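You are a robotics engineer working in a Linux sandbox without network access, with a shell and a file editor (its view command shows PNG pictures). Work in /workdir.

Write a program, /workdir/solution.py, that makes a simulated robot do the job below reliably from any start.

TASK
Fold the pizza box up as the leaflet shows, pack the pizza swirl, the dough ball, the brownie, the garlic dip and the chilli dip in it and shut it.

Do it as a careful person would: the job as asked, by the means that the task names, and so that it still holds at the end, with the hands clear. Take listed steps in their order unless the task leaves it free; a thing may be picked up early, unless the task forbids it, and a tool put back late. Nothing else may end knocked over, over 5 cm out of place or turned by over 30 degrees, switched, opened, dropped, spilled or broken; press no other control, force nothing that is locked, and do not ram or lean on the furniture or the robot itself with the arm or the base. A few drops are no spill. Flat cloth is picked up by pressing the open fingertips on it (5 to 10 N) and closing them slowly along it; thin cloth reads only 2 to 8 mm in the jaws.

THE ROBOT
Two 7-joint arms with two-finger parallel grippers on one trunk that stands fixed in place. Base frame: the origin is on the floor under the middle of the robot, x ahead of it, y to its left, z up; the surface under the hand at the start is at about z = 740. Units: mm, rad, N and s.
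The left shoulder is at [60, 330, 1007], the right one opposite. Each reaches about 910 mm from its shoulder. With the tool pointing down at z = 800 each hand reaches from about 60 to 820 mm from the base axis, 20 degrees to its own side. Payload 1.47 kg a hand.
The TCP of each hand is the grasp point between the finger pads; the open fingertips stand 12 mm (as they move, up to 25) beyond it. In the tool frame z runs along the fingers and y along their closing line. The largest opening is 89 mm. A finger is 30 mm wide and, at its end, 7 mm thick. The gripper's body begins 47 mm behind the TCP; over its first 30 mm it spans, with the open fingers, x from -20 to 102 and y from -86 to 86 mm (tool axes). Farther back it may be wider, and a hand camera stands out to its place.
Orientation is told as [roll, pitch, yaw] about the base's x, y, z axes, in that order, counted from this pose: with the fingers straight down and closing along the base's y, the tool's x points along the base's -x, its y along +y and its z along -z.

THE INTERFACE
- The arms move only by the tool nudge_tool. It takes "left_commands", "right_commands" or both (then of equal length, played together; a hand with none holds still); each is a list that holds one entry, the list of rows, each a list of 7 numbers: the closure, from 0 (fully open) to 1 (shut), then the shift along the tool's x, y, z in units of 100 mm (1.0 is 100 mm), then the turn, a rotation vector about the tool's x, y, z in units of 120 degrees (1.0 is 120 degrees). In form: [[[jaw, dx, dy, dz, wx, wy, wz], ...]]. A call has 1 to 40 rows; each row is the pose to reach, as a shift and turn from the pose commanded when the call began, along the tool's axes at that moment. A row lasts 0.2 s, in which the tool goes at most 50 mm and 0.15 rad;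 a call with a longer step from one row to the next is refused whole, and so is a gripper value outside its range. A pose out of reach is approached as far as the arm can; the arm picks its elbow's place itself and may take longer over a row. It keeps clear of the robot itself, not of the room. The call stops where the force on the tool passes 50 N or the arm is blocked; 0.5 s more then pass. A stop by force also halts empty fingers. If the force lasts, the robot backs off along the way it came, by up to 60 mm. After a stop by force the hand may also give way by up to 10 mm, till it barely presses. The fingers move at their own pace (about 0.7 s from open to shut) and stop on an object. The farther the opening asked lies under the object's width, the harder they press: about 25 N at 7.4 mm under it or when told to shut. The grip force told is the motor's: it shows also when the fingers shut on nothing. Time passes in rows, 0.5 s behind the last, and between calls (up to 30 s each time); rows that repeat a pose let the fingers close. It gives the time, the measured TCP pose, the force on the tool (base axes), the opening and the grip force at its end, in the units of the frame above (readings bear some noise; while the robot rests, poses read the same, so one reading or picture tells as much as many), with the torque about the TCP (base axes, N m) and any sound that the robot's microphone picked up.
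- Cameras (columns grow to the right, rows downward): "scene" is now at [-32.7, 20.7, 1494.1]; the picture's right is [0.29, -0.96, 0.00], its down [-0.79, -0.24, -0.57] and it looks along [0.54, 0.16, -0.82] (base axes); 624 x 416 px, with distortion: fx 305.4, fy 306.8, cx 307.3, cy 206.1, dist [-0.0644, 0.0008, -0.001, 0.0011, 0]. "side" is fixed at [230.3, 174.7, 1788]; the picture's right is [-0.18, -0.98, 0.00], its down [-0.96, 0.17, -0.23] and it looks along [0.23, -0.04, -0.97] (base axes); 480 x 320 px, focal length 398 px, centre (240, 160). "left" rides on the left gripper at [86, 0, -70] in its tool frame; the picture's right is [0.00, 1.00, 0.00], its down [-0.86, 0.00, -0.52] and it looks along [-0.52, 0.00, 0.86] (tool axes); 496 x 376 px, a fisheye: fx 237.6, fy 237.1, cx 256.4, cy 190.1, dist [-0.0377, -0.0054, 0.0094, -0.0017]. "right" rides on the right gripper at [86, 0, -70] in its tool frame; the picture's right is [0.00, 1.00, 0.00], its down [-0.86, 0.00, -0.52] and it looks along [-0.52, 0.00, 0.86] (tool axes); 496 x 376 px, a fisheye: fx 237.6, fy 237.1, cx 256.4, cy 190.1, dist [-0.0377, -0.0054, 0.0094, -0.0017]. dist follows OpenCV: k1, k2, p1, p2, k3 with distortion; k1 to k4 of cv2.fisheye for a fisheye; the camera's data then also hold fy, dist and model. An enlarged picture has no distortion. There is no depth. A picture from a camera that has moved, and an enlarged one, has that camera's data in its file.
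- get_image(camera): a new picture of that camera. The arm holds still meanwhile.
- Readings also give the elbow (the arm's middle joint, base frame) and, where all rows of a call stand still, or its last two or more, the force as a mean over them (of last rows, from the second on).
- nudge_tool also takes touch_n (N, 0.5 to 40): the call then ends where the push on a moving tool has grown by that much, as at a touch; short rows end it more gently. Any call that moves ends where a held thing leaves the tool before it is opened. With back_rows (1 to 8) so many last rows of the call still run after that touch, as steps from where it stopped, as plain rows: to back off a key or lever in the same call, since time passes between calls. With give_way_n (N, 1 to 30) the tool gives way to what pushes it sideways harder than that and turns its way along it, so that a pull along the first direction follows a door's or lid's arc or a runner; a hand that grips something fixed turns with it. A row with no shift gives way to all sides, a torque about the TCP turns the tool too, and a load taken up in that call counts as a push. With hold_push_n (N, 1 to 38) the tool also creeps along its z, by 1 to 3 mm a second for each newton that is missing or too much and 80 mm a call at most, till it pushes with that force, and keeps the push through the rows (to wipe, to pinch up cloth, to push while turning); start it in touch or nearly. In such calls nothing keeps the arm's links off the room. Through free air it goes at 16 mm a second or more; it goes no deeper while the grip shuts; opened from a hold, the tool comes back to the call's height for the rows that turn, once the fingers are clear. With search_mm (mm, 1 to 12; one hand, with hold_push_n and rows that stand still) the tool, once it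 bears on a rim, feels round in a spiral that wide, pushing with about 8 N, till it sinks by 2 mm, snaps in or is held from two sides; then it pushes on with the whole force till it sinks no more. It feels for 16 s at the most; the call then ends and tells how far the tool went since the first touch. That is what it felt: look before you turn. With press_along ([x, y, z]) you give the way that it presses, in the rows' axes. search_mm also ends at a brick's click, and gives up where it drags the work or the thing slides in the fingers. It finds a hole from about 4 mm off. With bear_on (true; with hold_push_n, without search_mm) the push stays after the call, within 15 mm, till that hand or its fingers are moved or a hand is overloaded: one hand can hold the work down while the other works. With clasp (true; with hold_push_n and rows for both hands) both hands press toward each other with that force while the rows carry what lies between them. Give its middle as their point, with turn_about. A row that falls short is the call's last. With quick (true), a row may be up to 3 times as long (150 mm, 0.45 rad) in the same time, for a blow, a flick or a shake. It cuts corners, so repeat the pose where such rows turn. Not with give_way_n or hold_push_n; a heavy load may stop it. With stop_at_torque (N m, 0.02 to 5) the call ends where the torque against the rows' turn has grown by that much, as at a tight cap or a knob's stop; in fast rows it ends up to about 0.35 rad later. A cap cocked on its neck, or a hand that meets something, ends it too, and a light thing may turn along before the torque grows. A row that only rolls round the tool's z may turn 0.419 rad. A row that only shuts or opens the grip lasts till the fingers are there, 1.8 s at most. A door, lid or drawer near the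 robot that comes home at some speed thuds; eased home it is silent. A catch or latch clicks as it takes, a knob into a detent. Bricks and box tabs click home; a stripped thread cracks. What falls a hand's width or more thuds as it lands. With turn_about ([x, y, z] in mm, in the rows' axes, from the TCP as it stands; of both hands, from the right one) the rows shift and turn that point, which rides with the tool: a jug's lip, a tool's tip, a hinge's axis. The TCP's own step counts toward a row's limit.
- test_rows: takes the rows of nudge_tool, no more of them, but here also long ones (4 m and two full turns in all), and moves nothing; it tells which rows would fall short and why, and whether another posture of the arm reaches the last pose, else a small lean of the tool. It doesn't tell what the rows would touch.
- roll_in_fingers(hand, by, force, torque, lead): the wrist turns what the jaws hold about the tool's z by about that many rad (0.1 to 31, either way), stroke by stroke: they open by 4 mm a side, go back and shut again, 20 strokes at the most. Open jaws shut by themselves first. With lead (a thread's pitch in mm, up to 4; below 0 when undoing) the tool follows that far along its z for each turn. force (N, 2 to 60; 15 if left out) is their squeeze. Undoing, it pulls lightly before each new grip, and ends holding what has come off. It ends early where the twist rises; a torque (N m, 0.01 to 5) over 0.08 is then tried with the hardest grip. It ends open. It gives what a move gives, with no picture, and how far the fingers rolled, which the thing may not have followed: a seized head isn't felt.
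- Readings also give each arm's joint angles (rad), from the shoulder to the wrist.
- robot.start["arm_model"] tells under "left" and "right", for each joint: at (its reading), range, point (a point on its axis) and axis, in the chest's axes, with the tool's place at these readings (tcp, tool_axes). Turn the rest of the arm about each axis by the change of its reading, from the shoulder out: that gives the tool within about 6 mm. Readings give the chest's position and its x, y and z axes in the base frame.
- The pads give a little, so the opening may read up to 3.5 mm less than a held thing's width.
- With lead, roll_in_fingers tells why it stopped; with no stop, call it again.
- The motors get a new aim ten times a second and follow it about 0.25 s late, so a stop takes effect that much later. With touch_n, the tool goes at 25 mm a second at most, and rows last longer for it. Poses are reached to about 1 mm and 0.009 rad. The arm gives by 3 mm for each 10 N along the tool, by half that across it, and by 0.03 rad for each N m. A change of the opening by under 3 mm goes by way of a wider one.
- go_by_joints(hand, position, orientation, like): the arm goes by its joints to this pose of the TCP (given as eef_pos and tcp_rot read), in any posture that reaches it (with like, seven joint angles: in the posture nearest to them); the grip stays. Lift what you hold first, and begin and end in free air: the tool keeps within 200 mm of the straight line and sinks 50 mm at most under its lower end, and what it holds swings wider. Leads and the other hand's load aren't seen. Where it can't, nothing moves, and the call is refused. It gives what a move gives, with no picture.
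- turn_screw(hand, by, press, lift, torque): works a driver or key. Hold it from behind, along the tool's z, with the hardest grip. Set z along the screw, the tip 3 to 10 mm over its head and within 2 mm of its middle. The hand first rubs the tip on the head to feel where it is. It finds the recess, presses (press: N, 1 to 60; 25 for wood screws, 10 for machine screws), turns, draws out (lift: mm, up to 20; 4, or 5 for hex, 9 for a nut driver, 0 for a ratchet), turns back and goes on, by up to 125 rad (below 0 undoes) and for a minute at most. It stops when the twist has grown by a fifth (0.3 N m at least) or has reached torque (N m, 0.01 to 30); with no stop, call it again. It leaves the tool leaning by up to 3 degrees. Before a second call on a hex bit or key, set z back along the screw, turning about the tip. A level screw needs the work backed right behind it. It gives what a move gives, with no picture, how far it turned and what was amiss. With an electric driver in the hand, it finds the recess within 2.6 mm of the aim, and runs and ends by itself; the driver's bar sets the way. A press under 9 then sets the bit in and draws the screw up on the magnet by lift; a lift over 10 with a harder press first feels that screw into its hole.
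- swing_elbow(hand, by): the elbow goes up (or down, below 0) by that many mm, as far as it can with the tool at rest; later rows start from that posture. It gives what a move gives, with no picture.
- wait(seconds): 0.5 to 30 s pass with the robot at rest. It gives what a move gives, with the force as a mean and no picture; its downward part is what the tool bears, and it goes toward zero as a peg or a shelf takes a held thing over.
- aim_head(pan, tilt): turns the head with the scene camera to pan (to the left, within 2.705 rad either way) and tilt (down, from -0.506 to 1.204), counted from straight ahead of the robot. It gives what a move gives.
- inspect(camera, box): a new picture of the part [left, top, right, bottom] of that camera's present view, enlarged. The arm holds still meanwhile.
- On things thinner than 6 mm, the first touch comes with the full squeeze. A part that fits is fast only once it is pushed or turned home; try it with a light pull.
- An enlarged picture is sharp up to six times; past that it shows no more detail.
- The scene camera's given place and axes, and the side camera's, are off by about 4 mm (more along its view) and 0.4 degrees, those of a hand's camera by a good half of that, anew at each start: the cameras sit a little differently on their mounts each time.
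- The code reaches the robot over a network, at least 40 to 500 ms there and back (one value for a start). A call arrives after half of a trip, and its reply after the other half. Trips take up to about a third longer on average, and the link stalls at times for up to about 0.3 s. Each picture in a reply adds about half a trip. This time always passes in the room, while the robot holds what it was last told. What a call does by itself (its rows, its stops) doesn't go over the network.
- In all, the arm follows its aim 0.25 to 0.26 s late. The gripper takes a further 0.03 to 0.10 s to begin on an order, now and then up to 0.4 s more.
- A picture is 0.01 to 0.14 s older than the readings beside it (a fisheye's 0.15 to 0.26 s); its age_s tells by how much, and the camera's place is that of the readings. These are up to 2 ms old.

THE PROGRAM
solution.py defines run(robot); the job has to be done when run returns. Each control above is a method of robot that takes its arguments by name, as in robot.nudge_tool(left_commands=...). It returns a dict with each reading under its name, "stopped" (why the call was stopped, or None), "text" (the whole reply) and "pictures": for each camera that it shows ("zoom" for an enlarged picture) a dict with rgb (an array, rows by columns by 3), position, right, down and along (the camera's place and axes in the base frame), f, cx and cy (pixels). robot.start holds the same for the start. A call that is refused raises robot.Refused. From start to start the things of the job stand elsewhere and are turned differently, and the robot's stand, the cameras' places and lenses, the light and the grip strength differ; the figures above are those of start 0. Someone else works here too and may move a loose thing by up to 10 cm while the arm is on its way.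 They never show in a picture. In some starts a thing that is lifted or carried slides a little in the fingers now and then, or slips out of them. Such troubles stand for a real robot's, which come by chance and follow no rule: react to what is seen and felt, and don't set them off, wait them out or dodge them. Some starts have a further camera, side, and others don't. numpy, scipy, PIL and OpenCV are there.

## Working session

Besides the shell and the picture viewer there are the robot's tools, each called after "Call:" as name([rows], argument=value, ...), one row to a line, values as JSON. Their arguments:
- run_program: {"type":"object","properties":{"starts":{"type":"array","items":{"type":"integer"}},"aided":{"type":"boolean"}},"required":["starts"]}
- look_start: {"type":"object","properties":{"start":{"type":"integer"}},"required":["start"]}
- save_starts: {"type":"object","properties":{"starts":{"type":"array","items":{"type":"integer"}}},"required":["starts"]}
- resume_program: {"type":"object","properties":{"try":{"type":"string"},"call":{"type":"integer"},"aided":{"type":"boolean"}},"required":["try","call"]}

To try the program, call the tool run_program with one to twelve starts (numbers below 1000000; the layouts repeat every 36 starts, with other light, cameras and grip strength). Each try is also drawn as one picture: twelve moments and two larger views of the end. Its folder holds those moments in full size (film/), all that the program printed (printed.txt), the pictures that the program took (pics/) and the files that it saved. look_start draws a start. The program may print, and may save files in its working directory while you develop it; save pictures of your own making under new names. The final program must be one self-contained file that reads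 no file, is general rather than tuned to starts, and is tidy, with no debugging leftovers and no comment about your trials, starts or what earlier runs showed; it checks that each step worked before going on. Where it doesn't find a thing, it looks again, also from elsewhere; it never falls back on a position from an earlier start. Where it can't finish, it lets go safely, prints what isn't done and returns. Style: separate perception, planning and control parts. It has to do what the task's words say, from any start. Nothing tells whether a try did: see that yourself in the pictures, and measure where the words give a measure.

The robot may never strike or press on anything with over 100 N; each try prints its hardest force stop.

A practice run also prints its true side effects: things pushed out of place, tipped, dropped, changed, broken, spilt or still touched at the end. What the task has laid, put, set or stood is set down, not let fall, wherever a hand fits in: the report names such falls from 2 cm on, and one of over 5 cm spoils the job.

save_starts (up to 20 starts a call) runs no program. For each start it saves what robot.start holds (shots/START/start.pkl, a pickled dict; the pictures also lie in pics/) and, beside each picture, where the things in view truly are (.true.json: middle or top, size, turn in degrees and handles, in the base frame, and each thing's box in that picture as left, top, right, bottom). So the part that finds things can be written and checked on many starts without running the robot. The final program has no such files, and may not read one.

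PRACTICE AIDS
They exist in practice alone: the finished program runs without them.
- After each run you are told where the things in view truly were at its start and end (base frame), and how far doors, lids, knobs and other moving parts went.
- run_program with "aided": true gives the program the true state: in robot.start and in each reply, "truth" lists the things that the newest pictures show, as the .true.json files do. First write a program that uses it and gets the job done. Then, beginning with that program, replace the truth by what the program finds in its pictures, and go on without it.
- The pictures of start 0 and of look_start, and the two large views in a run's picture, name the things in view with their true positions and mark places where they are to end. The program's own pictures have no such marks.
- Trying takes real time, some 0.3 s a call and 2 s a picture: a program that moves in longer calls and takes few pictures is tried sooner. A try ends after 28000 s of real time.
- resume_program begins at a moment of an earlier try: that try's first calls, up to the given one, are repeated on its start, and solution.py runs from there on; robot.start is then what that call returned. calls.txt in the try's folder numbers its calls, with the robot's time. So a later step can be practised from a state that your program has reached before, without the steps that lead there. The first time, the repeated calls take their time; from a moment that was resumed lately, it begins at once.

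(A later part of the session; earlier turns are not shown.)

```bash
cd /workdir; ls; ls src dev; wc -l src/*; cat src/p0_model.py src/p1_see.py
```

```text
dev
geo.py
lay0.png
lay1.png
leaf.png
pics
rect.png
runs
sheet_scene0.png
sheet_scene1.png
sheet_side0.png
sheet_side1.png
shots
solution.py
src
start0
summ.py
v.png
dev:
build.py
e1.py
e10.py
e11.py
e12.py
e2.py
e3.py
e4.py
e5.py
e6.py
e7.py
e8.py
e9.py
ed.py
fitk.py
fitk2.py
grect.py
layouts.py
lib0.py
lib1.py
lib2.py
lib3.py
lib4.py
old_solution_046.py
ov.py
rect.py
rooms.pkl
sheet.py
t1.py
t2.py
t3.py
t4.py
t5.py
t6.py
t7.py
t8.py
wrap.py
x1.py

src:
p0_model.py
p1_see.py
p2_plan.py
p3_ctl.py
p4_job.py
  213 src/p0_model.py
  402 src/p1_see.py
  288 src/p2_plan.py
  233 src/p3_ctl.py
  355 src/p4_job.py
 1491 total
"""Fold a flat pizza box, pack five things in it and shut it, with two arms.

The file has five parts: models (card, arms), perception, planning, control and the job.

Box frame: origin on the table under the middle of the box's floor, Y toward the front wall,
X toward the far side wall, Z up. Lengths are in mm, angles in degrees, forces in N.
"""
import re
from collections import namedtuple

import cv2
import numpy as np
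from scipy.optimize import least_squares
from scipy.spatial.transform import Rotation

# =============================================================================================
# Models
# =============================================================================================

HANDS = ("left", "right")
TABLE_Z = 740.0
CARD = 3.0
X, Y, Z = np.eye(3)


class Trouble(Exception):
    """A step did not work."""


def vec(*values):
    return np.array(values, float)


def sin(angle):
    return np.sin(np.radians(angle))


def cos(angle):
    return np.cos(np.radians(angle))


def unit(v):
    return v / np.maximum(np.linalg.norm(v, axis=-1, keepdims=True), 1e-9)


def turn(axis, angle):
    return Rotation.from_rotvec(np.asarray(axis) * np.radians(angle)).as_matrix()


def wrap(angle, middle=0.0):
    return (angle - middle + 180) % 360 - 180 + middle


class Frame:
    """A place and a heading on the table."""

    def __init__(self, x=0.0, y=0.0, yaw=0.0):
        self.x, self.y, self.yaw = x, y, yaw
        self.origin = vec(x, y, TABLE_Z)
        self.axes = turn(Z, yaw)

    def to_base(self, points):
        return np.asarray(points, float) @ self.axes.T + self.origin

    def from_base(self, points):
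        return (np.asarray(points, float) - self.origin) @ self.axes

    def gap(self, other):
        """How far the two frames' boxes lie apart, the turn counted at the lid."""
        return np.hypot(self.x - other.x, self.y - other.y) + 4 * abs(wrap(self.yaw - other.yaw))


class Panel:
    """One flat piece of the blank, with the crease that joins it to its parent."""

    def __init__(self, parent, hinge, out, outline):
        self.parent, self.hinge, self.out = parent, vec(*hinge, CARD / 2), out
        self.outline = np.array(outline, float)
        self.length = np.max((self.outline - self.hinge[:2]) @ out[:2])
        sense = np.sign(cv2.contourArea(self.outline.astype(np.float32), True))
        rim, normal = [], []
        for a, b in zip(self.outline, np.roll(self.outline, -1, 0)):
            count = max(1, round(np.linalg.norm(b - a) / 4))
            along = unit(b - a)
            rim += [a + (b - a) * (i + 0.5) / count for i in range(count)]
            normal += [sense * vec(along[1], -along[0])] * count
        self.rim = np.c_[rim, np.zeros(len(rim))]
        self.normal = np.c_[normal, np.zeros(len(rim))]
        low, high = self.outline.min(0), self.outline.max(0)
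        grid = np.mgrid[low[0] + 2:high[0]:7, low[1] + 2:high[1]:7].reshape(2, -1).T
        inner = [p for p in grid if cv2.pointPolygonTest(self.outline.astype(np.float32), tuple(p), True) > 1.5]
        self.face = np.c_[np.r_[inner, (self.rim - 1.5 * self.normal)[:, :2]], np.full(len(inner) + len(rim), CARD / 2)]


def die_cut():
    """The blank's panels, parents first."""
    def strip(half, y0, y1):
        return [(-half, y0), (half, y0), (half, y1), (-half, y1)]

    tabbed = [(87.2, 206.7), (67, 206.7), (65, 209.8), (36, 209.8), (34, 206.7)]
    panels = {
        "floor": Panel(None, (0, 0), Y, strip(91.5, -96.5, 96.5)),
        "front wall": Panel("floor", (0, 96.5), Y, strip(92.5, 96.5, 149.5)),
        "wall top": Panel("front wall", (0, 149.5), Y, strip(88.7, 149.5, 156.3)),
        "inner wall": Panel("wall top", (0, 156.3), Y, [(-87.2, 156.3), (87.2, 156.3)] + tabbed + [(-x, y) for x, y in tabbed[::-1]]),
        "back wall": Panel("floor", (0, -96.5), -Y, strip(91.4, -149.7, -96.5)),
        "lid": Panel("back wall", (0, -149.7), -Y, strip(88.2, -333, -149.7)),
        "flap": Panel("lid", (0, -333), -Y, [(-82, -333), (82, -333), (70.5, -377.5), (-70.5, -377.5)]),
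    }
    side = [(91.5, -93.5), (144.4, -93.5), (144.4, 93.5), (91.5, 93.5)]
    ear = [(94.8, 93.3), (142.4, 93.3), (142.4, 133), (132.6, 153), (94.8, 153)]
    wing = [(87, -156), (97, -158.4), (105, -164.5), (114, -174), (123, -188.5), (131.8, -205), (131.8, -309),
            (87, -326)]
    for name, s in (("far", 1), ("near", -1)):
        panels[f"{name} side"] = Panel("floor", (91.5 * s, 0), s * X, np.multiply(side, (s, 1)))
        panels[f"{name} wing"] = Panel("lid", (87 * s, -260), s * X, np.multiply(wing, (s, 1)))
        for end, e in (("front", 1), ("back", -1)):
            panels[f"{name} {end} ear"] = Panel(f"{name} side", (118 * s, 93.3 * e), e * Y, np.multiply(ear, (s, e)))
    return panels


PANELS = die_cut()


def folded(angles):
    """For each panel, the rotation and shift that carry it from the flat blank to its place."""
    places = {}
    for name, panel in PANELS.items():
        rot, shift = places.get(panel.parent, (np.eye(3), np.zeros(3)))
        own = turn(np.cross(panel.out, Z), angles.get(name, 0.0))
        places[name] = rot @ own, rot @ (panel.hinge - own @ panel.hinge) + shift
    return places


def placed(places, name, points):
    rot, shift = places[name]
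    return points @ rot.T + shift


def carried_by(name):
    """A panel and all that hang on it."""
    return [name] + [n for child, p in PANELS.items() if p.parent == name for n in carried_by(child)]


Food = namedtuple("Food", "length width height")
FOODS = {
    "pizza swirl": Food(53, 53, 23),
    "dough ball": Food(46, 46, 29),
    "brownie": Food(48, 42, 21),
    "garlic dip": Food(47, 47, 24),
    "chilli dip": Food(47, 47, 24),
}
BOARD = 10.0

TOOL_DOWN = np.diag([-1.0, 1.0, -1.0])
FULL_OPENING = 89.0


def finger_reach(opening):
    """How far the fingertips stand beyond the TCP: the fingers swing on parallel links."""
    return np.sqrt(55 ** 2 - (opening / 2 - 9.035) ** 2) - 30.04


class ArmModel:
    """Kinematics and springiness of one arm."""

    JOINT_GIVE = vec(0.8, 1.2, 1.3, 0.8, 1.5, 2.0, 1.0) * 1e-6

    def __init__(self, start, hand):
        model, chest = start["arm_model"][hand], vec(*start["chest position"])
        self.zero, self.axes = vec(*model["at"]), unit(np.array(model["axis"], float))
        self.points = np.array(model["point"]) + chest
        self.tcp = vec(*model["tcp"]) + chest
        self.shoulder = self.points[0]

    def chain(self, joints):
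        """The joints' axes and points, and the TCP, at these joint angles."""
        rot, shift, axes, points = np.eye(3), np.zeros(3), [], []
        for axis, point, change in zip(self.axes, self.points, np.array(joints) - self.zero):
            axes.append(rot @ axis)
            points.append(rot @ point + shift)
            step = Rotation.from_rotvec(axes[-1] * change).as_matrix()
            rot, shift = step @ rot, step @ (shift - points[-1]) + points[-1]
        return np.array(axes), np.array(points), rot @ self.tcp + shift

    def give(self, joints):
        """How far the tool yields to a force, in mm per N, as a matrix in base axes."""
        axes, points, tcp = self.chain(joints)
        jacobian = np.cross(axes, tcp + 22 * unit(tcp - points[6]) - points).T
        return jacobian @ np.diag(self.JOINT_GIVE) @ jacobian.T + 0.2 * np.eye(3)


def tool_pose(reading, hand):
    rot = Rotation.from_euler("xyz", reading[f"{hand}_tcp_rot"]).as_matrix() @ TOOL_DOWN
    return vec(*reading[f"{hand}_eef_pos"]), rot


def robot_capsules(arms, reading):
    """Both arms and grippers as (end, end, radius, owner), for telling what they hide."""
    capsules = []
    for hand, arm in arms.items():
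        _, p, _ = arm.chain(reading[f"{hand}_joint angles"])
        tcp, rot = tool_pose(reading, hand)
        half = reading[f"{hand}_width"] / 2
        capsules += [(p[0] - 270 * Z, p[0], 75, None), (p[0], p[3], 85, None), (p[3], p[4], 95, None),
                     (p[4], p[6], 65, hand)]
        parts = [((0, -35, -72), (0, 35, -72), 38, None), ((0, -25, -120), (0, 25, -120), 42, hand),
                 ((86, 0, -70), (30, 0, -110), 24, hand), ((-70, 0, -100), (-30, 0, -120), 24, hand)]
        for s in (-1, 1):
            parts += [((0, s * (half + 4), 16), (0, s * (half + 8), -20), 19, None),
                      ((0, s * (half + 14), -20), (0, s * (half / 2 + 36), -50), 22, None)]
        capsules += [(tcp + rot @ a, tcp + rot @ b, r, owner) for a, b, r, owner in parts]
    return capsules


# =============================================================================================
# Perception
# =============================================================================================

class View:
    """One picture with its camera. `mounts` holds each camera's estimated mounting error."""

    def __init__(self, camera, picture, reading, arms, mounts):
        self.camera, self.data, self.mounts = camera, picture, mounts
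        self.rgb = cv2.GaussianBlur(picture["rgb"].astype(np.float32), (0, 0), 0.7)
        self.warmth = (self.rgb[..., 0] - self.rgb[..., 2]) / (self.rgb.sum(-1) + 15)
        self.axes = np.array([picture[k] for k in ("right", "down", "along")], float)
        self.position = vec(*picture["position"])
        self.capsules = [c[:3] for c in robot_capsules(arms, reading) if c[3] != camera]

    def rays(self, points):
        error = self.mounts[self.camera]
        return ((points - self.position) @ self.axes.T - error[:3]) @ turn(error[3:], 1)

    def project(self, points):
        x, y, z = np.moveaxis(self.rays(points), -1, 0)
        data = self.data
        if data.get("model") == "fisheye":
            r = np.maximum(np.hypot(x, y), 1e-9)
            t = np.minimum(np.arctan2(r, z), 1.5)
            scale = t * (1 + sum(k * t ** (2 * i + 2) for i, k in enumerate(data["dist"]))) / r
            u, v = x * scale, y * scale
        else:
            u, v = np.clip(x / np.maximum(z, 1), -1.8, 1.8), np.clip(y / np.maximum(z, 1), -1.8, 1.8)
            if "dist" in data:
                k1, k2, p1, p2, k3 = data["dist"]
                r2 = u * u + v * v
                radial = 1 + k1 * r2 + k2 * r2 ** 2 + k3 * r2 ** 3
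                u, v = (u * radial + 2 * p1 * u * v + p2 * (r2 + 2 * u * u),
                        v * radial + p1 * (r2 + 2 * v * v) + 2 * p2 * u * v)
        return np.stack([data["f"] * u + data["cx"], data.get("fy", data["f"]) * v + data["cy"]], -1)

    def pixels_per_mm(self, points):
        return self.data["f"] / np.linalg.norm(points - self.position, axis=-1)

    def sees(self, points):
        """Which points lie in the picture and are not hidden by the robot."""
        size = np.array(self.rgb.shape[1::-1])
        pixels = self.project(points)
        ok = np.all((pixels > 3) & (pixels < size - 4), -1)
        if self.data.get("model") == "fisheye":
            ok &= unit(self.rays(points))[..., 2] > cos(58)
        sight = points - self.position
        length = np.linalg.norm(sight, axis=-1)
        sight = sight / length[..., None]
        for a, b, radius in self.capsules:
            for centre in np.linspace(a, b, int(2 * np.linalg.norm(b - a) / radius) + 2) - self.position:
                depth = np.clip(sight @ centre, 0, length)
                ok &= centre @ centre - 2 * depth * (sight @ centre) + depth ** 2 > radius ** 2
        return ok

    @staticmethod
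    def sample(image, pixels):
        grid = pixels.astype(np.float32).reshape(len(pixels), -1, 2)
        values = cv2.remap(image, grid, None, cv2.INTER_LINEAR, borderMode=cv2.BORDER_REPLICATE)
        return values.reshape(pixels.shape[:-1] + image.shape[2:])

    def cardness(self, frame):
        """A picture that is 1 on brown card and 0 on grey things, scaled by the levels near the box."""
        points = frame.to_base(np.mgrid[-200:200:8, -380:260:8, 2:3].reshape(3, -1).T)
        warmth = self.sample(self.warmth, self.project(points))[self.sees(points)]
        if len(warmth) < 50:
            return np.zeros_like(self.warmth)
        grey = np.percentile(self.warmth[self.rgb.sum(-1) > 100], 10)
        brown = grey + 0.18
        for _ in range(3):
            warm = warmth > (grey + brown) / 2
            grey = np.median(warmth[~warm]) if (~warm).sum() > 20 else grey
            brown = np.median(warmth[warm]) if warm.sum() > 20 else brown
        return (self.warmth - grey) / max(brown - grey, 0.12)

    def colours(self, points):
        """log(R/B), log(R/G) and the log of the brightness at these points."""
        r, g, b = np.moveaxis(np.log(self.sample(self.rgb, self.project(points)) + 4), -1, 0)
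        return np.stack([r - b, r - g, (r + g + b) / 3], -1)

    def silhouette(self, frame, angles, names):
        mask, places = np.zeros(self.warmth.shape, np.uint8), folded(angles)
        for name in names:
            for height in (0, CARD):
                pixels = self.project(frame.to_base(placed(places, name, PANELS[name].rim + height * Z)))
                cv2.fillPoly(mask, [np.round(pixels * 8).astype(np.int32)], 255, shift=3)
        return mask


def table_grid(xs, ys, height):
    """Base-frame points of a level grid; rows run along x."""
    return np.stack(np.broadcast_arrays(xs[:, None], ys[None, :], TABLE_Z + height), -1).astype(float)


def search_box(views, angles, guess, yaws, radius):
    """Coarse pose of the box: its shadow on the table plane is matched to where the card shows."""
    step, half = 4.0, 420
    xs = guess.x + np.arange(-half - radius, half + radius + 1, step)
    ys = guess.y + np.arange(-half - radius, half + radius + 1, step)
    grid, places = table_grid(xs, ys, CARD), folded(angles)
    evidence = [((2 * np.clip(v.sample(v.cardness(guess), v.project(grid)), 0, 1) - 1) * v.sees(grid)).astype(np.float32)
                for v in views]
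    best = (-np.inf, guess)
    for yaw in yaws:
        frame, score = Frame(guess.x, guess.y, yaw), 0
        for view, seen in zip(views, evidence):
            shape = np.zeros((int(2 * half / step) + 1,) * 2, np.float32)
            for name, panel in PANELS.items():
                points = frame.to_base(placed(places, name, panel.rim + CARD * Z))
                drop = np.maximum(view.position[2] - points[:, 2:], 20)
                shadow = view.position + (points - view.position) * (view.position[2] - TABLE_Z - CARD) / drop
< truncated lines 399-413 >
...s(frame)
    low, high, outer, ahead = (np.concatenate([placed(places, n, offset(PANELS[n])) for n in firm]) for offset in (
        lambda p: p.rim, lambda p: p.rim + CARD * Z, lambda p: p.rim + p.normal,
        lambda p: p.rim + np.cross(Z, p.normal)))
    at_low, at_high, at_outer, at_ahead = (view.project(frame.to_base(p)) for p in (low, high, outer, ahead))
    normals = unit(at_ahead - at_low)[:, ::-1] * (1, -1)
    normals *= np.sign(np.sum(normals * (at_outer - at_low), 1))[:, None]
    upper = (np.sum(normals * (at_high - at_low), 1) > 0)[:, None]
    points, pixels = np.where(upper, high, low), np.where(upper, at_high, at_low)
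    scale = view.pixels_per_mm(frame.to_base(points))
    span = np.maximum(2.5 * scale, 2.0)

    def along(image, offsets):
        return view.sample(image, pixels[:, None] + normals[:, None] * offsets[..., None])

    loose = view.silhouette(frame, angles, [n for n in PANELS if n not in firm])
    clear = view.sample(cv2.distanceTransform(255 - loose, cv2.DIST_L2, 3), pixels) > 10 * scale
    keep = along(view.silhouette(frame, angles, firm), span[:, None] * vec(0.7, 1.5, 3)).max(1) < 128
    keep &= clear & view.sees(frame.to_base(points))
    offsets = np.maximum(gate * scale, 1.5)[:, None] * np.linspace(-1, 1, 25)
    level = along(cardness, offsets) - 0.5
    falls = (level[:, :-1] > 0) & (level[:, 1:] <= 0)
    falls &= (along(cardness, offsets - span[:, None]) > 0.65)[:, :-1]
    falls &= (along(cardness, offsets + span[:, None]) < 0.35)[:, 1:]
    i, k = np.arange(len(points)), np.argmin(np.where(falls, np.abs(offsets[:, :-1]), np.inf), 1)
    share = level[i, k] / np.maximum(level[i, k] - level[i, k + 1], 1e-6)
    found = pixels + normals * (offsets[i, k] + share * (offsets[i, k + 1] - offsets[i, k]))[:, None]
    ok = keep & falls.any(1)
    return Edges(view, points[ok], normals[ok], found[ok], 1 / np.hypot(0.4, 0.5 * scale[ok]), keep.sum())


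def fit_box(views, angles, firm, guess, calibrate=False):
    """The pose that lays the model's outline on the pictures' edges, or None where they don't bear it out.

    With `calibrate`, the mounting errors of the cameras are fitted along with it.
    """
    mounts = views[0].mounts
    cameras = sorted({v.camera for v in views}) if calibrate else []
    spread = np.concatenate([[30, 30, 10]] + [vec(3, 3, 3, 0.3, 0.3, 0.3) * (0.6 if c in HANDS else 1) for c in cameras])
    prior = np.r_[guess.x, guess.y, guess.yaw, np.zeros(6 * len(cameras))]
    values = np.concatenate([prior[:3]] + [mounts[c] for c in cameras])

    def misfit(trial, matches):
        for i, camera in enumerate(cameras):
            mounts[camera] = trial[3 + 6 * i:9 + 6 * i]
        frame = Frame(*trial[:3])
        errors = np.concatenate([np.sum((m.view.project(frame.to_base(m.points)) - m.pixels) * m.normals, 1) * m.weights
                                 for m in matches])
        return np.r_[errors / (1 + errors ** 2 / 2) ** 0.25 / 3, (trial - prior) / spread]

    for gate in (14, 8, 4, 2.5):
        matches = [match_edges(v, Frame(*values[:3]), angles, firm, gate) for v in views]
        result = least_squares(misfit, values, args=(matches,), x_scale=spread, max_nfev=12)
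        values = result.x
    misfit(values, matches)
    doubt = np.sqrt(np.diag(np.linalg.inv(result.jac[:, :3].T @ result.jac[:, :3])))
    share = sum(len(m.points) for m in matches) / max(1, sum(m.expected for m in matches))
    return Frame(*values[:3]) if share > 0.45 and max(doubt[0], doubt[1], 3 * doubt[2]) < 1.0 else None


def possible_angles(views, frame, angles, name, candidates):
    """The candidate angles at which a panel would not cover anything that shows as bare table."""
    pictures = [v.cardness(frame) for v in views]
    bare = []
    for angle in candidates:
        places = folded({**angles, name: angle})
        parts = [name] if "side" in name else [n for n in carried_by(name) if "wing" not in n or n == name]
        points = frame.to_base(np.concatenate([placed(places, n, PANELS[n].face) for n in parts]))
        misses = np.any([(v.sample(c, v.project(points)) < 0.3) & v.sees(points) for v, c in zip(views, pictures)], 0)
        bare.append(misses.mean())
    return candidates[np.array(bare) < min(bare) + 0.02]


def blur(image, sigma):
    return cv2.GaussianBlur(image, (0, 0), sigma)


def ramp(values, zero, one):
    return np.clip((values - zero) / (one - zero), 0, 1)


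def flat_depth(frame, points):
    """How deep points of the table lie inside the flat blank's outline; negative outside."""
    cell, corner = 2.0, vec(-200, -430)
    mask = np.zeros((200, 350), np.uint8)
    for panel in PANELS.values():
        cv2.fillPoly(mask, [np.round((panel.outline - corner)[:, ::-1] / cell).astype(np.int32)], 1)
    mask = cv2.morphologyEx(mask, cv2.MORPH_CLOSE, np.ones((5, 5)))
    depth = cv2.distanceTransform(mask, cv2.DIST_L2, 3) - cv2.distanceTransform(1 - mask, cv2.DIST_L2, 3)
    return cell * View.sample(depth, (frame.from_base(points)[..., :2] - corner)[..., ::-1] / cell)


def table_tints(views, frame):
    """For each camera, the colour of the bare table around the flat blank."""
    points = frame.to_base(np.mgrid[-190:190:5, -400:240:5, 0:1].reshape(3, -1).T)
    points = points[np.abs(flat_depth(frame, points) + 20) < 14]
    return {camera: np.median(np.concatenate([v.colours(points)[v.sees(points)] for v in views if v.camera == camera]), 0)
            for camera in {v.camera for v in views}}


class Room:
    """The table's near edge and what stands on the table, seen while the blank lies flat."""

    CELL = 4.0

    def __init__(self, views, frame, tints):
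        self.xs, self.ys = np.arange(80, 1000, self.CELL), np.arange(-600, 800, self.CELL)
        grid = table_grid(self.xs, self.ys, 0)
        depth = flat_depth(frame, grid)
        seen = [cv2.erode(v.sees(grid).astype(np.uint8), np.ones((3, 3))) > 0 for v in views]
        colours = [blur(v.colours(grid) - tints[v.camera], 0.8) for v in views]
        self.edge, self.slope = self.find_edge(seen, colours, depth, frame)
        plain, odd = np.zeros(depth.shape), np.zeros(depth.shape)
        for visible, colour in zip(seen, colours):
            table = np.hypot(colour[..., 0], colour[..., 1]) < 0.045
            card = np.hypot(colour[..., 0] - 0.52, colour[..., 1] - 0.2) < 0.12
            between = (np.abs(colour[..., 1] - 0.385 * colour[..., 0]) < 0.03) & (colour[..., 0] < 0.6)
            usual = np.where(np.abs(depth) < 9, between, np.where(depth > 0, card, table))
            plain += visible & usual
            odd += visible & ~usual
        blocked = ((odd > 1.5 * plain) & (self.inland(grid) > 12)).astype(np.uint8)
        blocked = cv2.morphologyEx(blocked, cv2.MORPH_OPEN, np.ones((4, 4)))
        self.blocked = cv2.morphologyEx(blocked, cv2.MORPH_CLOSE, np.ones((7, 7)))
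        self.distance = self.CELL * (cv2.distanceTransform(1 - self.blocked, cv2.DIST_L2, 5)
                                     - cv2.distanceTransform(self.blocked, cv2.DIST_L2, 5))

    def find_edge(self, seen, colours, depth, frame):
        """The farthest long line short of the blank's middle at which the picture turns from dark to light."""
        usable = [visible & (depth < -8) for visible in seen]
        rise = sum(ok * np.clip(np.gradient(c[..., 2], axis=0), 0, 0.08) for ok, c in zip(usable, colours))
        rise = (rise / np.maximum(sum(usable), 1)).astype(np.float32)
        slopes, starts = np.linspace(-0.2, 0.2, 41), np.arange(100, frame.x - 20, 2.0)
        rows = (starts[:, None, None] + slopes[:, None] * self.ys - self.xs[0]) / self.CELL
        score = View.sample(rise, np.stack(np.broadcast_arrays(np.arange(len(self.ys)), rows), -1)).sum(-1)
        slope = np.argmax(score.max(0))
        line = score[:, slope]
        peaks = (line > 0.5 * line.max()) & (line >= np.roll(line, 1)) & (line >= np.roll(line, -1))
        return starts[peaks][-1], slopes[slope]

    def inland(self, points):
        """How far points lie beyond the table's near edge."""
        return points[..., 0] - self.edge - self.slope * points[..., 1]

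    def clearance(self, points):
        """How far points lie from the nearest thing on the table."""
        i = np.clip(np.round((points[..., 0] - self.xs[0]) / self.CELL).astype(int), 0, len(self.xs) - 1)
        j = np.clip(np.round((points[..., 1] - self.ys[0]) / self.CELL).astype(int), 0, len(self.ys) - 1)
        return self.distance[i, j]


Sighting = namedtuple("Sighting", "point yaw score")


def food_likeness(name, colour, cell):
    """How much each pixel looks like the top of this food, or like the rim of this dip."""
    if name in ("pizza swirl", "dough ball"):
        colour = blur(colour, 2 / cell)
    warm, red, light = np.moveaxis(colour, -1, 0)
    redder_than_card = red - 0.385 * warm
    if name == "pizza swirl":
        return ramp(warm, 0.62, 0.85) * ramp(red, 0.28, 0.36)
    if name == "dough ball":
        return ramp(warm, 0.54, 0.66) * ramp(redder_than_card, 0.025, -0.005) * ramp(red, 0.17, 0.21)
    if name == "brownie":
        return ramp(redder_than_card, 0.03, 0.07) * ramp(light - blur(light, 40 / cell), -0.15, -0.4)
    return ramp(-red, 0.02, 0.14) if name == "garlic dip" else ramp(redder_than_card, 0.06, 0.2)


def food_pattern(name, yaw, cell):
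    """A filter that adds up what belongs to the food and takes off what lies beside it."""
    food = FOODS[name]
    x, y = cell * np.mgrid[-int(44 / cell):int(44 / cell) + 1, -int(44 / cell):int(44 / cell) + 1]
    beyond = np.hypot(x, y) - food.length / 2
    if name == "brownie":
        beyond = np.maximum(abs(x * cos(yaw) + y * sin(yaw)) - food.length / 2,
                            abs(y * cos(yaw) - x * sin(yaw)) - food.width / 2)
    own = ramp(beyond, 0, -2) * (ramp(beyond, -7, -5) if "dip" in name else 1)
    beside = ramp(beyond, -1, 1) * (beyond < 8) + ((beyond < -9) if "dip" in name else 0)
    return (own / own.sum() - beside / beside.sum()).astype(np.float32)


def find_food(views, tints, name, around, radius, ground=BOARD):
    """The best sighting of a food within `radius` of a base-frame point, or None."""
    cell, food = 1.0 if radius < 100 else 2.0, FOODS[name]
    xs, ys = (c + np.arange(-radius - 45, radius + 46, cell) for c in around[:2])
    grid = table_grid(xs, ys, ground + food.height * (1 if "dip" in name else 0.55))
    likeness, weight = 0, 1e-6
    for view in views:
        sharpness = view.sees(grid) * view.pixels_per_mm(grid) ** 2
        likeness = likeness + sharpness * food_likeness(name, view.colours(grid) - tints[view.camera], cell)
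        weight = weight + sharpness
    likeness = (likeness / weight).astype(np.float32)
    best = None
    for yaw in (range(0, 180, 3 if radius < 100 else 15) if name == "brownie" else [0]):
        score = cv2.filter2D(likeness, -1, food_pattern(name, yaw, cell), borderType=cv2.BORDER_CONSTANT)
        score[np.hypot(grid[..., 0] - around[0], grid[..., 1] - around[1]) > radius] = 0
        i, j = np.unravel_index(np.argmax(score), score.shape)
        if score[i, j] > (best.score if best else 0.42):
            best = Sighting(grid[i, j], yaw, score[i, j])
    return best


class Eyes:
    """Takes the pictures and keeps track of the box: its pose and the angles of its creases."""

    def __init__(self, robot, arms):
        self.robot, self.arms, self.reading = robot, arms, robot.start
        self.mounts = {camera: np.zeros(6) for camera in ("scene",) + HANDS}
        self.frame, self.angles, self.firm = Frame(450, 100, 0), {}, list(PANELS)
        self.tints, self.room, self.scene = {}, None, None

    def view(self, camera):
        picture = self.robot.get_image(camera=camera)["pictures"][camera]
        view = View(camera, picture, self.reading, self.arms, self.mounts)
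        if camera == "scene":
            self.scene = view
        return view

    def close_up(self, points):
        """An enlarged scene picture that holds these base-frame points."""
        size = np.array(self.scene.rgb.shape[1::-1])
        pixels = self.scene.project(points)
        half = size / 2 * np.clip(np.max(np.ptp(pixels, axis=0) / size) * 1.15, 0.17, 1)
        middle = np.clip((pixels.min(0) + pixels.max(0)) / 2, half, size - half)
        reply = self.robot.inspect(camera="scene", box=[int(v) for v in np.r_[middle - half, middle + half]])
        return View("scene", reply["pictures"]["zoom"], self.reading, self.arms, self.mounts)

    def box_views(self, hands=HANDS):
        places = folded(self.angles)
        outline = np.concatenate([placed(places, name, PANELS[name].rim) for name in self.firm])
        return [self.close_up(self.frame.to_base(outline))] + [self.view(hand) for hand in hands]

    def find_blank(self):
        """Searches the table for the flat blank; tells whether it was found."""
        views = [self.view(camera) for camera in self.mounts]
        guess = search_box(views, {}, self.frame, np.arange(-88, 89, 4), 360)
        frame = fit_box(views, {}, self.firm, guess, calibrate=True)
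        self.frame = frame or self.frame
        return views if frame else None

    def calibrate(self, views):
        """Fits the cameras' mounts to pictures of the flat blank, and maps the table around it."""
        frame = fit_box(views, {}, self.firm, self.frame, calibrate=True)
        if frame:
            self.frame, self.tints = frame, table_tints(views, frame)
            self.room = Room(views, frame, self.tints)
        return frame is not None

    def locate(self, cameras=HANDS, held=False):
        """Measures the box's pose anew and gives the pictures.

        A box that is held down keeps its pose if too little of it shows. A free one is searched for; None if in vain.
        """
        views = self.box_views(cameras)
        frame = fit_box(views, self.angles, self.firm, self.frame)
        if held and (frame is None or frame.gap(self.frame) > 25):
            return views
        if frame is None:
            wide = [self.view("scene")] + views[1:]
            guess = search_box(wide, self.angles, self.frame, self.frame.yaw + np.arange(-42, 43, 3), 140)
            frame = fit_box(wide, self.angles, self.firm, guess)
        self.frame = frame or self.frame
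        return views if frame else None

    def angle_range(self, views, name, highest=130):
        """The least and the greatest angle at which the pictures allow a panel to stand."""
        allowed = possible_angles(views, self.frame, self.angles, name, np.arange(0, highest + 1, 2))
        return allowed.min(), allowed.max()

    def mark(self, angles, firm=False):
        """Notes new angles of creases, and whether those panels stand exactly enough to measure the box by."""
        self.angles.update(angles)
        moved = [n for name in angles for n in carried_by(name)]
        self.firm = [n for n in self.firm if n not in moved] + (list(angles) if firm else [])
```

```bash
cd /workdir; sed -n 85,108p src/p1_see.py; cat src/p2_plan.py
```

```text
        mask, places = np.zeros(self.warmth.shape, np.uint8), folded(angles)
        for name in names:
            for height in (0, CARD):
                pixels = self.project(frame.to_base(placed(places, name, PANELS[name].rim + height * Z)))
                cv2.fillPoly(mask, [np.round(pixels * 8).astype(np.int32)], 255, shift=3)
        return mask


def table_grid(xs, ys, height):
    """Base-frame points of a level grid; rows run along x."""
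    return np.stack(np.broadcast_arrays(xs[:, None], ys[None, :], TABLE_Z + height), -1).astype(float)


def search_box(views, angles, guess, yaws, radius):
    """Coarse pose of the box: its shadow on the table plane is matched to where the card shows."""
    step, half = 4.0, 420
    xs = guess.x + np.arange(-half - radius, half + radius + 1, step)
    ys = guess.y + np.arange(-half - radius, half + radius + 1, step)
    grid, places = table_grid(xs, ys, CARD), folded(angles)
    evidence = [((2 * np.clip(v.sample(v.cardness(guess), v.project(grid)), 0, 1) - 1) * v.sees(grid)).astype(np.float32)
                for v in views]
    best = (-np.inf, guess)
    for yaw in yaws:
        frame, score = Frame(guess.x, guess.y, yaw), 0


# =============================================================================================
# Planning
# =============================================================================================

def pose(point, yaw, lean=(0, 0), opening=0.0, pad=0.0):
    """A hand's pose in the box frame, as one array that can be interpolated.

    `point` is the middle between the fingertips or, with `pad` at +-1, the end of one finger's pad.
    `lean` is a level vector: the way and the angle by which the back of the hand leans.
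    """
    return np.r_[point, yaw, lean[:2], opening, pad].astype(float)


def pad_pose(point, out, yaw, lean, opening):
    """The pad of the finger on the side `out` ends at `point`, and the hand leans that way."""
    return pose(point, yaw, lean * out, opening, np.sign(out @ turn(Z, yaw) @ Y))


def changed(original, point=None, shift=(0, 0, 0), height=None, opening=None):
    new = original.copy()
    new[:3] = (original[:3] if point is None else point) + shift
    new[2] = new[2] if height is None else height
    new[6] = new[6] if opening is None else opening
    return new


def pose_to_tool(frame, p):
    rot = frame.axes @ turn(vec(-p[5], p[4], 0), 1) @ turn(Z, p[3]) @ TOOL_DOWN
    return frame.to_base(p[:3]) - rot @ vec(0, p[7] * p[6] / 2, finger_reach(p[6])), rot, p[6]


def tool_to_pose(frame, tcp, rot, opening, pad, yaw_near):
    back = -frame.axes.T @ rot[:, 2]
    lean = np.degrees(np.arccos(np.clip(back[2], -1, 1))) * unit(back[:2])
    upright = turn(vec(lean[1], -lean[0], 0), 1) @ frame.axes.T @ rot @ TOOL_DOWN
    point = frame.from_base(tcp + rot @ vec(0, pad * opening / 2, finger_reach(opening)))
    return pose(point, wrap(np.degrees(np.arctan2(upright[1, 0], upright[0, 0])), yaw_near), lean, opening, pad)


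# ---- Where the blank has to lie --------------------------------------------------------------

WRIST = 271.0
REACH = 695.0

Needs = namedtuple("Needs", "panels clear on_table wrists")


def line(a, b):
    return np.linspace(vec(*a, 0), vec(*b, 0), int(np.hypot(*np.subtract(a, b)) / 15) + 2)


TRAY_NEEDS = Needs(
    panels=list(PANELS),
    clear=np.r_[line((-45, 245), (55, 245)), line((205, -150), (205, 150))],
    on_table=np.array([(-166, -15, 0), (-166, 15, 0), (-110, -96, 0), (-110, 96, 0)]),
    wrists={"left": [(246, 0), (-163, 93)], "right": [(-132, 0), (-80, -77)]})
LID_NEEDS = Needs(
    panels=["floor", "lid", "flap", "far wing", "near wing"],
    clear=np.r_[line((-45, -420), (45, -420)), line((190, -300), (190, -220)), line((-170, -300), (-170, -220)),
                line((-92, 125), (92, 125))],
    on_table=np.array([(-154, -275, 0), (-154, -245, 0), (-110, 96, 0)]),
    wrists={"left": [(0, -110)], "right": [(234, -260), (0, -300)]})


def choose_place(room, arms, needs, now):
    """The pose of the blank that best leaves the hands the room and the reach that they need."""
    outline = np.concatenate([PANELS[name].rim[::6] for name in needs.panels])
    spots = table_grid(np.arange(280, 660, 4.0), np.arange(-60, 380, 4.0), 0).reshape(-1, 1, 3)
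    best = (np.inf, now)
    for yaw in range(-15, 16, 3):
        def at(points):
            return spots + points @ turn(Z, yaw).T

        def lack(room_left):
            return np.maximum(-room_left, 0).max(1) ** 2

        cost = 10 * lack(room.clearance(at(outline)) - 4) + lack(room.clearance(at(needs.clear)))
        cost += 20 * lack(room.inland(at(needs.on_table)))
        for hand, points in needs.wrists.items():
            span = np.linalg.norm((at(np.c_[points, np.zeros(len(points))]) - arms[hand].shoulder)[..., :2], axis=-1)
            cost += 4 * lack(REACH - span) + 0.03 * lack(span - 290)
        x, y = spots[:, 0, 0], spots[:, 0, 1]
        cost += 0.002 * ((x - 440) ** 2 + (y - 110) ** 2) + 0.4 * yaw ** 2
        i = np.argmin(cost)
        if cost[i] < best[0]:
            best = (cost[i], Frame(x[i], y[i], yaw))
    return best[1]


def drag_holds(room, frame, goal):
    """Where two fingertips press on the blank to slide it: on the floor, and on a borne part of the lid."""
    spots = np.mgrid[-60:61:20, -280:-199:20, CARD:CARD + 1].reshape(3, -1).T
    free = np.min([[room.inland(f.to_base(spots)) - 30, room.clearance(f.to_base(spots)) - 50] for f in (frame, goal)], (0, 1))
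    spot = spots[np.argmax(np.minimum(free, 0) - 0.01 * np.hypot(spots[:, 0], spots[:, 1] + 240))]
    return {"left": pose((0, 10, CARD), -180, (0, 15)), "right": pose(spot, -180, (0, -8))}


def drag_path(press, frame, goal, overshoot):
    """The poses of a fingertip that stays on its spot of the blank while the blank goes to the goal."""
    path = []
    for share in np.linspace(0, overshoot, 9)[1:]:
        swing = share * wrap(goal.yaw - frame.yaw)
        stage = Frame(frame.x + share * (goal.x - frame.x), frame.y + share * (goal.y - frame.y), frame.yaw + swing)
        path.append(pose(frame.from_base(stage.to_base(press[:3])), press[3] + swing, turn(Z, swing)[:2, :2] @ press[4:6]))
    return path


# ---- Folding a panel that lies flat ----------------------------------------------------------

FOLD_OPENING = 40.0


class Crease:
    """How one hand folds a panel: the card springs back by about a third, so it is bent well past its place."""

    def __init__(self, name, hand, yaw, over=0, least=0, depth=10, hinge=None, length=None, lean=20):
        panel = PANELS[name]
        self.name, self.hand, self.yaw, self.over, self.least = name, hand, yaw, over, least
        self.depth, self.lean, self.out = depth, lean, panel.out
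        self.hinge = panel.hinge * (1, 1, 0) if hinge is None else vec(*hinge, 0)
        self.length = length or panel.length

    def along(self, angle):
        return self.out * cos(angle) + Z * sin(angle)

    def pad_at(self, point, lean=None):
        return pad_pose(point, self.out, self.yaw, self.lean if lean is None else lean, FOLD_OPENING)

    def beside(self, gap, height, lean=None):
        return self.pad_at(self.hinge + self.out * (self.length + gap) + height * Z, lean)

    def behind(self, angle):
        """The pad behind the panel when that stands at this angle."""
        contact = max(angle, 90 - self.lean)
        edge = self.hinge + CARD / 2 * Z + self.length * self.along(angle)
        return self.pad_at(edge - self.depth * self.along(contact) + CARD / 2 * self.along(contact - 90))

    def sweep(self, start, end):
        return [self.behind(a) for a in np.linspace(start, end, int(abs(end - start) / 9) + 2)]


FAR_SIDE = Crease("far side", "left", -90, over=154, least=80, depth=12)
NEAR_SIDE = Crease("near side", "right", -90, over=154, least=80, depth=12)
INNER_WALL = Crease("inner wall", "left", -180, hinge=(0, 151), length=55.7)
BACK_WALL = Crease("back wall", "right", -180, over=110, depth=20, length=276, lean=45)
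NEAR_WING = Crease("near wing", "right", -270, over=164, least=86)
FAR_WING = Crease("far wing", "right", -270, over=164, least=86)
FLAP = Crease("flap", "right", -180, over=100, least=30)

RIGHT_HOLDS_FLOOR = pose((-48, 0, CARD), 0, (-18, 0))
LEFT_HOLDS_FLOOR = pose((45, 0, CARD), -180, (18, 0))
RIGHT_HOLDS_TRAY = pose((-10, -30, CARD), 0, (-15, -10))
LEFT_HOLDS_TRAY = pose((0, 10, CARD), -180, (0, 20))
LEFT_HOLDS_LID = pose((0, -245, CARD), -180, (0, 30))


def ear_path(hand, side, end):
    """Shut fingers sweep an ear of a standing side wall far in: the way down to it, in, and out again."""
    own_side = side == (1 if hand == "left" else -1)

    def behind(angle, gap=0.0, height=14):
        along, normal = vec(-side * sin(angle), end * cos(angle), 0), vec(side * cos(angle), end * sin(angle), 0)
        point = vec(92 * side, 93.3 * end, height) + 35 * along + normal * (gap + 1.5 + np.abs(normal) @ (15, 11, 0))
        return pose(point, -180 if hand == "left" else 0, (10 * side * own_side * np.clip(angle / 90, 0, 1), 8 * end))

    return ([behind(-50, 9, 85), behind(-50, 9)],
            [behind(a) for a in list(range(-45, 0, 15)) + list(range(0, 156, 5))],
            [behind(a) for a in range(155, 69, -10)] + [behind(70, 25), behind(70, 25, 85)])


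# ---- The double front wall -------------------------------------------------------------------

def upright(angle):
    return Y * cos(angle) + Z * sin(angle)


def on_inner_wall(front, top, inner, distance):
    """A point of the inner wall's outer face, at these angles of the three creases."""
    total = front + top + inner
    return (PANELS["front wall"].hinge + 53 * upright(front) + 6.8 * upright(front + top)
            + distance * upright(total) + CARD / 2 * upright(total - 90))


def front_pose(point, opening, lean):
    return pad_pose(point, Y, -180, lean, opening)


def front_raise_path():
    """One pad goes under the lifted inner wall and creases the front wall upright."""
    under = [front_pose((0, 214, 7), 40, 20), front_pose((0, 196, 7), 40, 20)]
    up = [front_pose(on_inner_wall(a, 12, 22, 28), 40, 35 - a / 7) for a in range(10, 91, 10)]
    away = [front_pose(on_inner_wall(a, 12, 22, 28), 40, 22) for a in range(90, 39, -10)]
    return under, up, away + [front_pose((0, 190, 70), 46, 25), front_pose((5, 215, 58), 46, 48)]


def front_roll_path():
    """The outer pad stays on the front wall while the inner fingertip rolls the inner wall over the ears."""
    def stage(front, top, inner, distance, lean, opening=None):
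        tip = on_inner_wall(front, top, inner, distance) + 10 * X
        opening = opening or (97.5 - tip[1]) / cos(lean)
        return front_pose(tip + opening * upright(-lean), opening, lean)

    return ([stage(a, 13, 10, 31, lean, 46) for a, lean in ((50, 48), (60, 55), (75, 55), (85, 55))],
            [stage(90, *s) for s in ((28, 17, 31, 55), (40, 19, 32, 46), (50, 20, 33, 38), (62, 21, 34, 30),
                                     (73, 22, 35, 22), (83, 25, 36, 14), (88, 32, 37, 8), (88, 47, 38, 3),
                                     (88, 62, 39, 0), (88, 75, 40, 0))] + [front_pose((10, 98.5, 18), 11, 0)])


def seat_pose(tilt, height, opening):
    """The jaws round the double wall, tilted so that the palm's edge can press on the wall's top."""
    return pose((10 + 0.4 * tilt, 93.3, height), -180, (-tilt, 0), opening)


# ---- Packing ---------------------------------------------------------------------------------

SLOTS = {"brownie": (0, 32), "pizza swirl": (33, -35), "dough ball": (-33, -35),
         "garlic dip": (-52, 32), "chilli dip": (52, 32)}
CARRY_HEIGHT = 82.0

Grasp = namedtuple("Grasp", "yaw lean width")


def reaching_lean(point, shoulder):
    """The least lean toward the shoulder with which the hand reaches a base-frame point."""
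    away = (point - shoulder)[:2]
    return -unit(away) * np.degrees(np.arcsin(np.clip((np.linalg.norm(away) - REACH) / WRIST, 0, 0.7)))


def choose_grasp(name, sighting, shoulder, obstacles):
    """A grasp from above, in base axes, whose fingers keep clear of these (point, radius) obstacles."""
    food, away = FOODS[name], sighting.point - shoulder
    natural = np.degrees(np.arctan2(away[1], away[0])) - 180
    lean = reaching_lean(sighting.point, shoulder)
    options = [(natural + a, food.length) for a in range(-80, 81, 10)]
    if name == "brownie":
        options = [(natural + wrap(2 * (sighting.yaw + a - natural)) / 2, w) for a, w in ((90, food.length), (0, food.width))]

    def cost(option):
        closing = turn(Z, option[0]) @ Y
        fingers = [sighting.point + s * (option[1] / 2 + 16) * closing + t * np.cross(Z, closing)
                   for s in (-1, 1) for t in (-12, 12)]
        gap = min([np.linalg.norm((f - p)[:2]) - r for f in fingers for p, r in obstacles] + [20])
        return -10 * gap + abs(option[0] - natural) * (0.2 + np.linalg.norm(lean) / 4)

    yaw, width = min(options, key=cost)
    across = (turn(Z, yaw) @ X)[:2]
    return Grasp(yaw, across * (lean @ lean) / (lean @ across) if lean.any() else lean, width)


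# ---- Shutting --------------------------------------------------------------------------------

BACK_HINGE = PANELS["back wall"].hinge
LID_HINGE = BACK_HINGE + 53 * Z


def shut_fingers_on(point, normal, lean):
    """The right hand's shut fingers, leaning back, against a panel's face at `point`."""
    back, side = upright(90 + lean), upright(lean)
    stand_off = max(abs(half * side @ normal) - k * back @ normal for k, half in ((0, 6.5), (8.5, 13)))
    return pad_pose(point + normal * (CARD / 2 + stand_off), -Y, -180, lean, 0)


def under_lid(angle, lean=60):
    return shut_fingers_on(BACK_HINGE + 222 * upright(180 - angle), upright(270 - angle), lean)


def on_lid(slope, distance, opening, lean):
    """The right hand's upper finger on the lid; as it opens, the lower finger gets behind the back wall."""
    point, normal = LID_HINGE + distance * upright(slope), upright(slope + 90)
    if opening == 0:
        return shut_fingers_on(point, normal, lean)
    point = point + normal * (CARD / 2 + 7 * max(0, sin(slope - lean))) - opening * upright(lean)
    return pad_pose(point, -Y, -180, lean, opening)


def on_flap(slope, angle, distance, lean):
    """The left hand's lower pad on the flap."""
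    point = LID_HINGE + 183.3 * upright(slope) + distance * upright(slope - angle)
    return front_pose(point + CARD / 2 * upright(slope - angle + 90), 30, lean)


LID_LOWERING = [on_lid(*s) for s in ((78, 162, 0, 60), (65, 150, 0, 55), (55, 140, 0, 48), (47, 128, 20, 42),
                                     (40, 105, 60, 34), (33, 82, 85, 28), (25, 71, 83, 37))]
LID_FOLLOWING = [on_lid(18, 60, 77, 40), on_lid(11, 50, 70, 43)]
FLAP_TUCKING = [on_flap(*s) for s in ((25, 70, 23, 50), (23, 90, 23, 50), (21, 110, 23, 55), (18, 124, 23, 60),
                                      (14, 125, 21, 60), (11, 123, 20, 60))]
```

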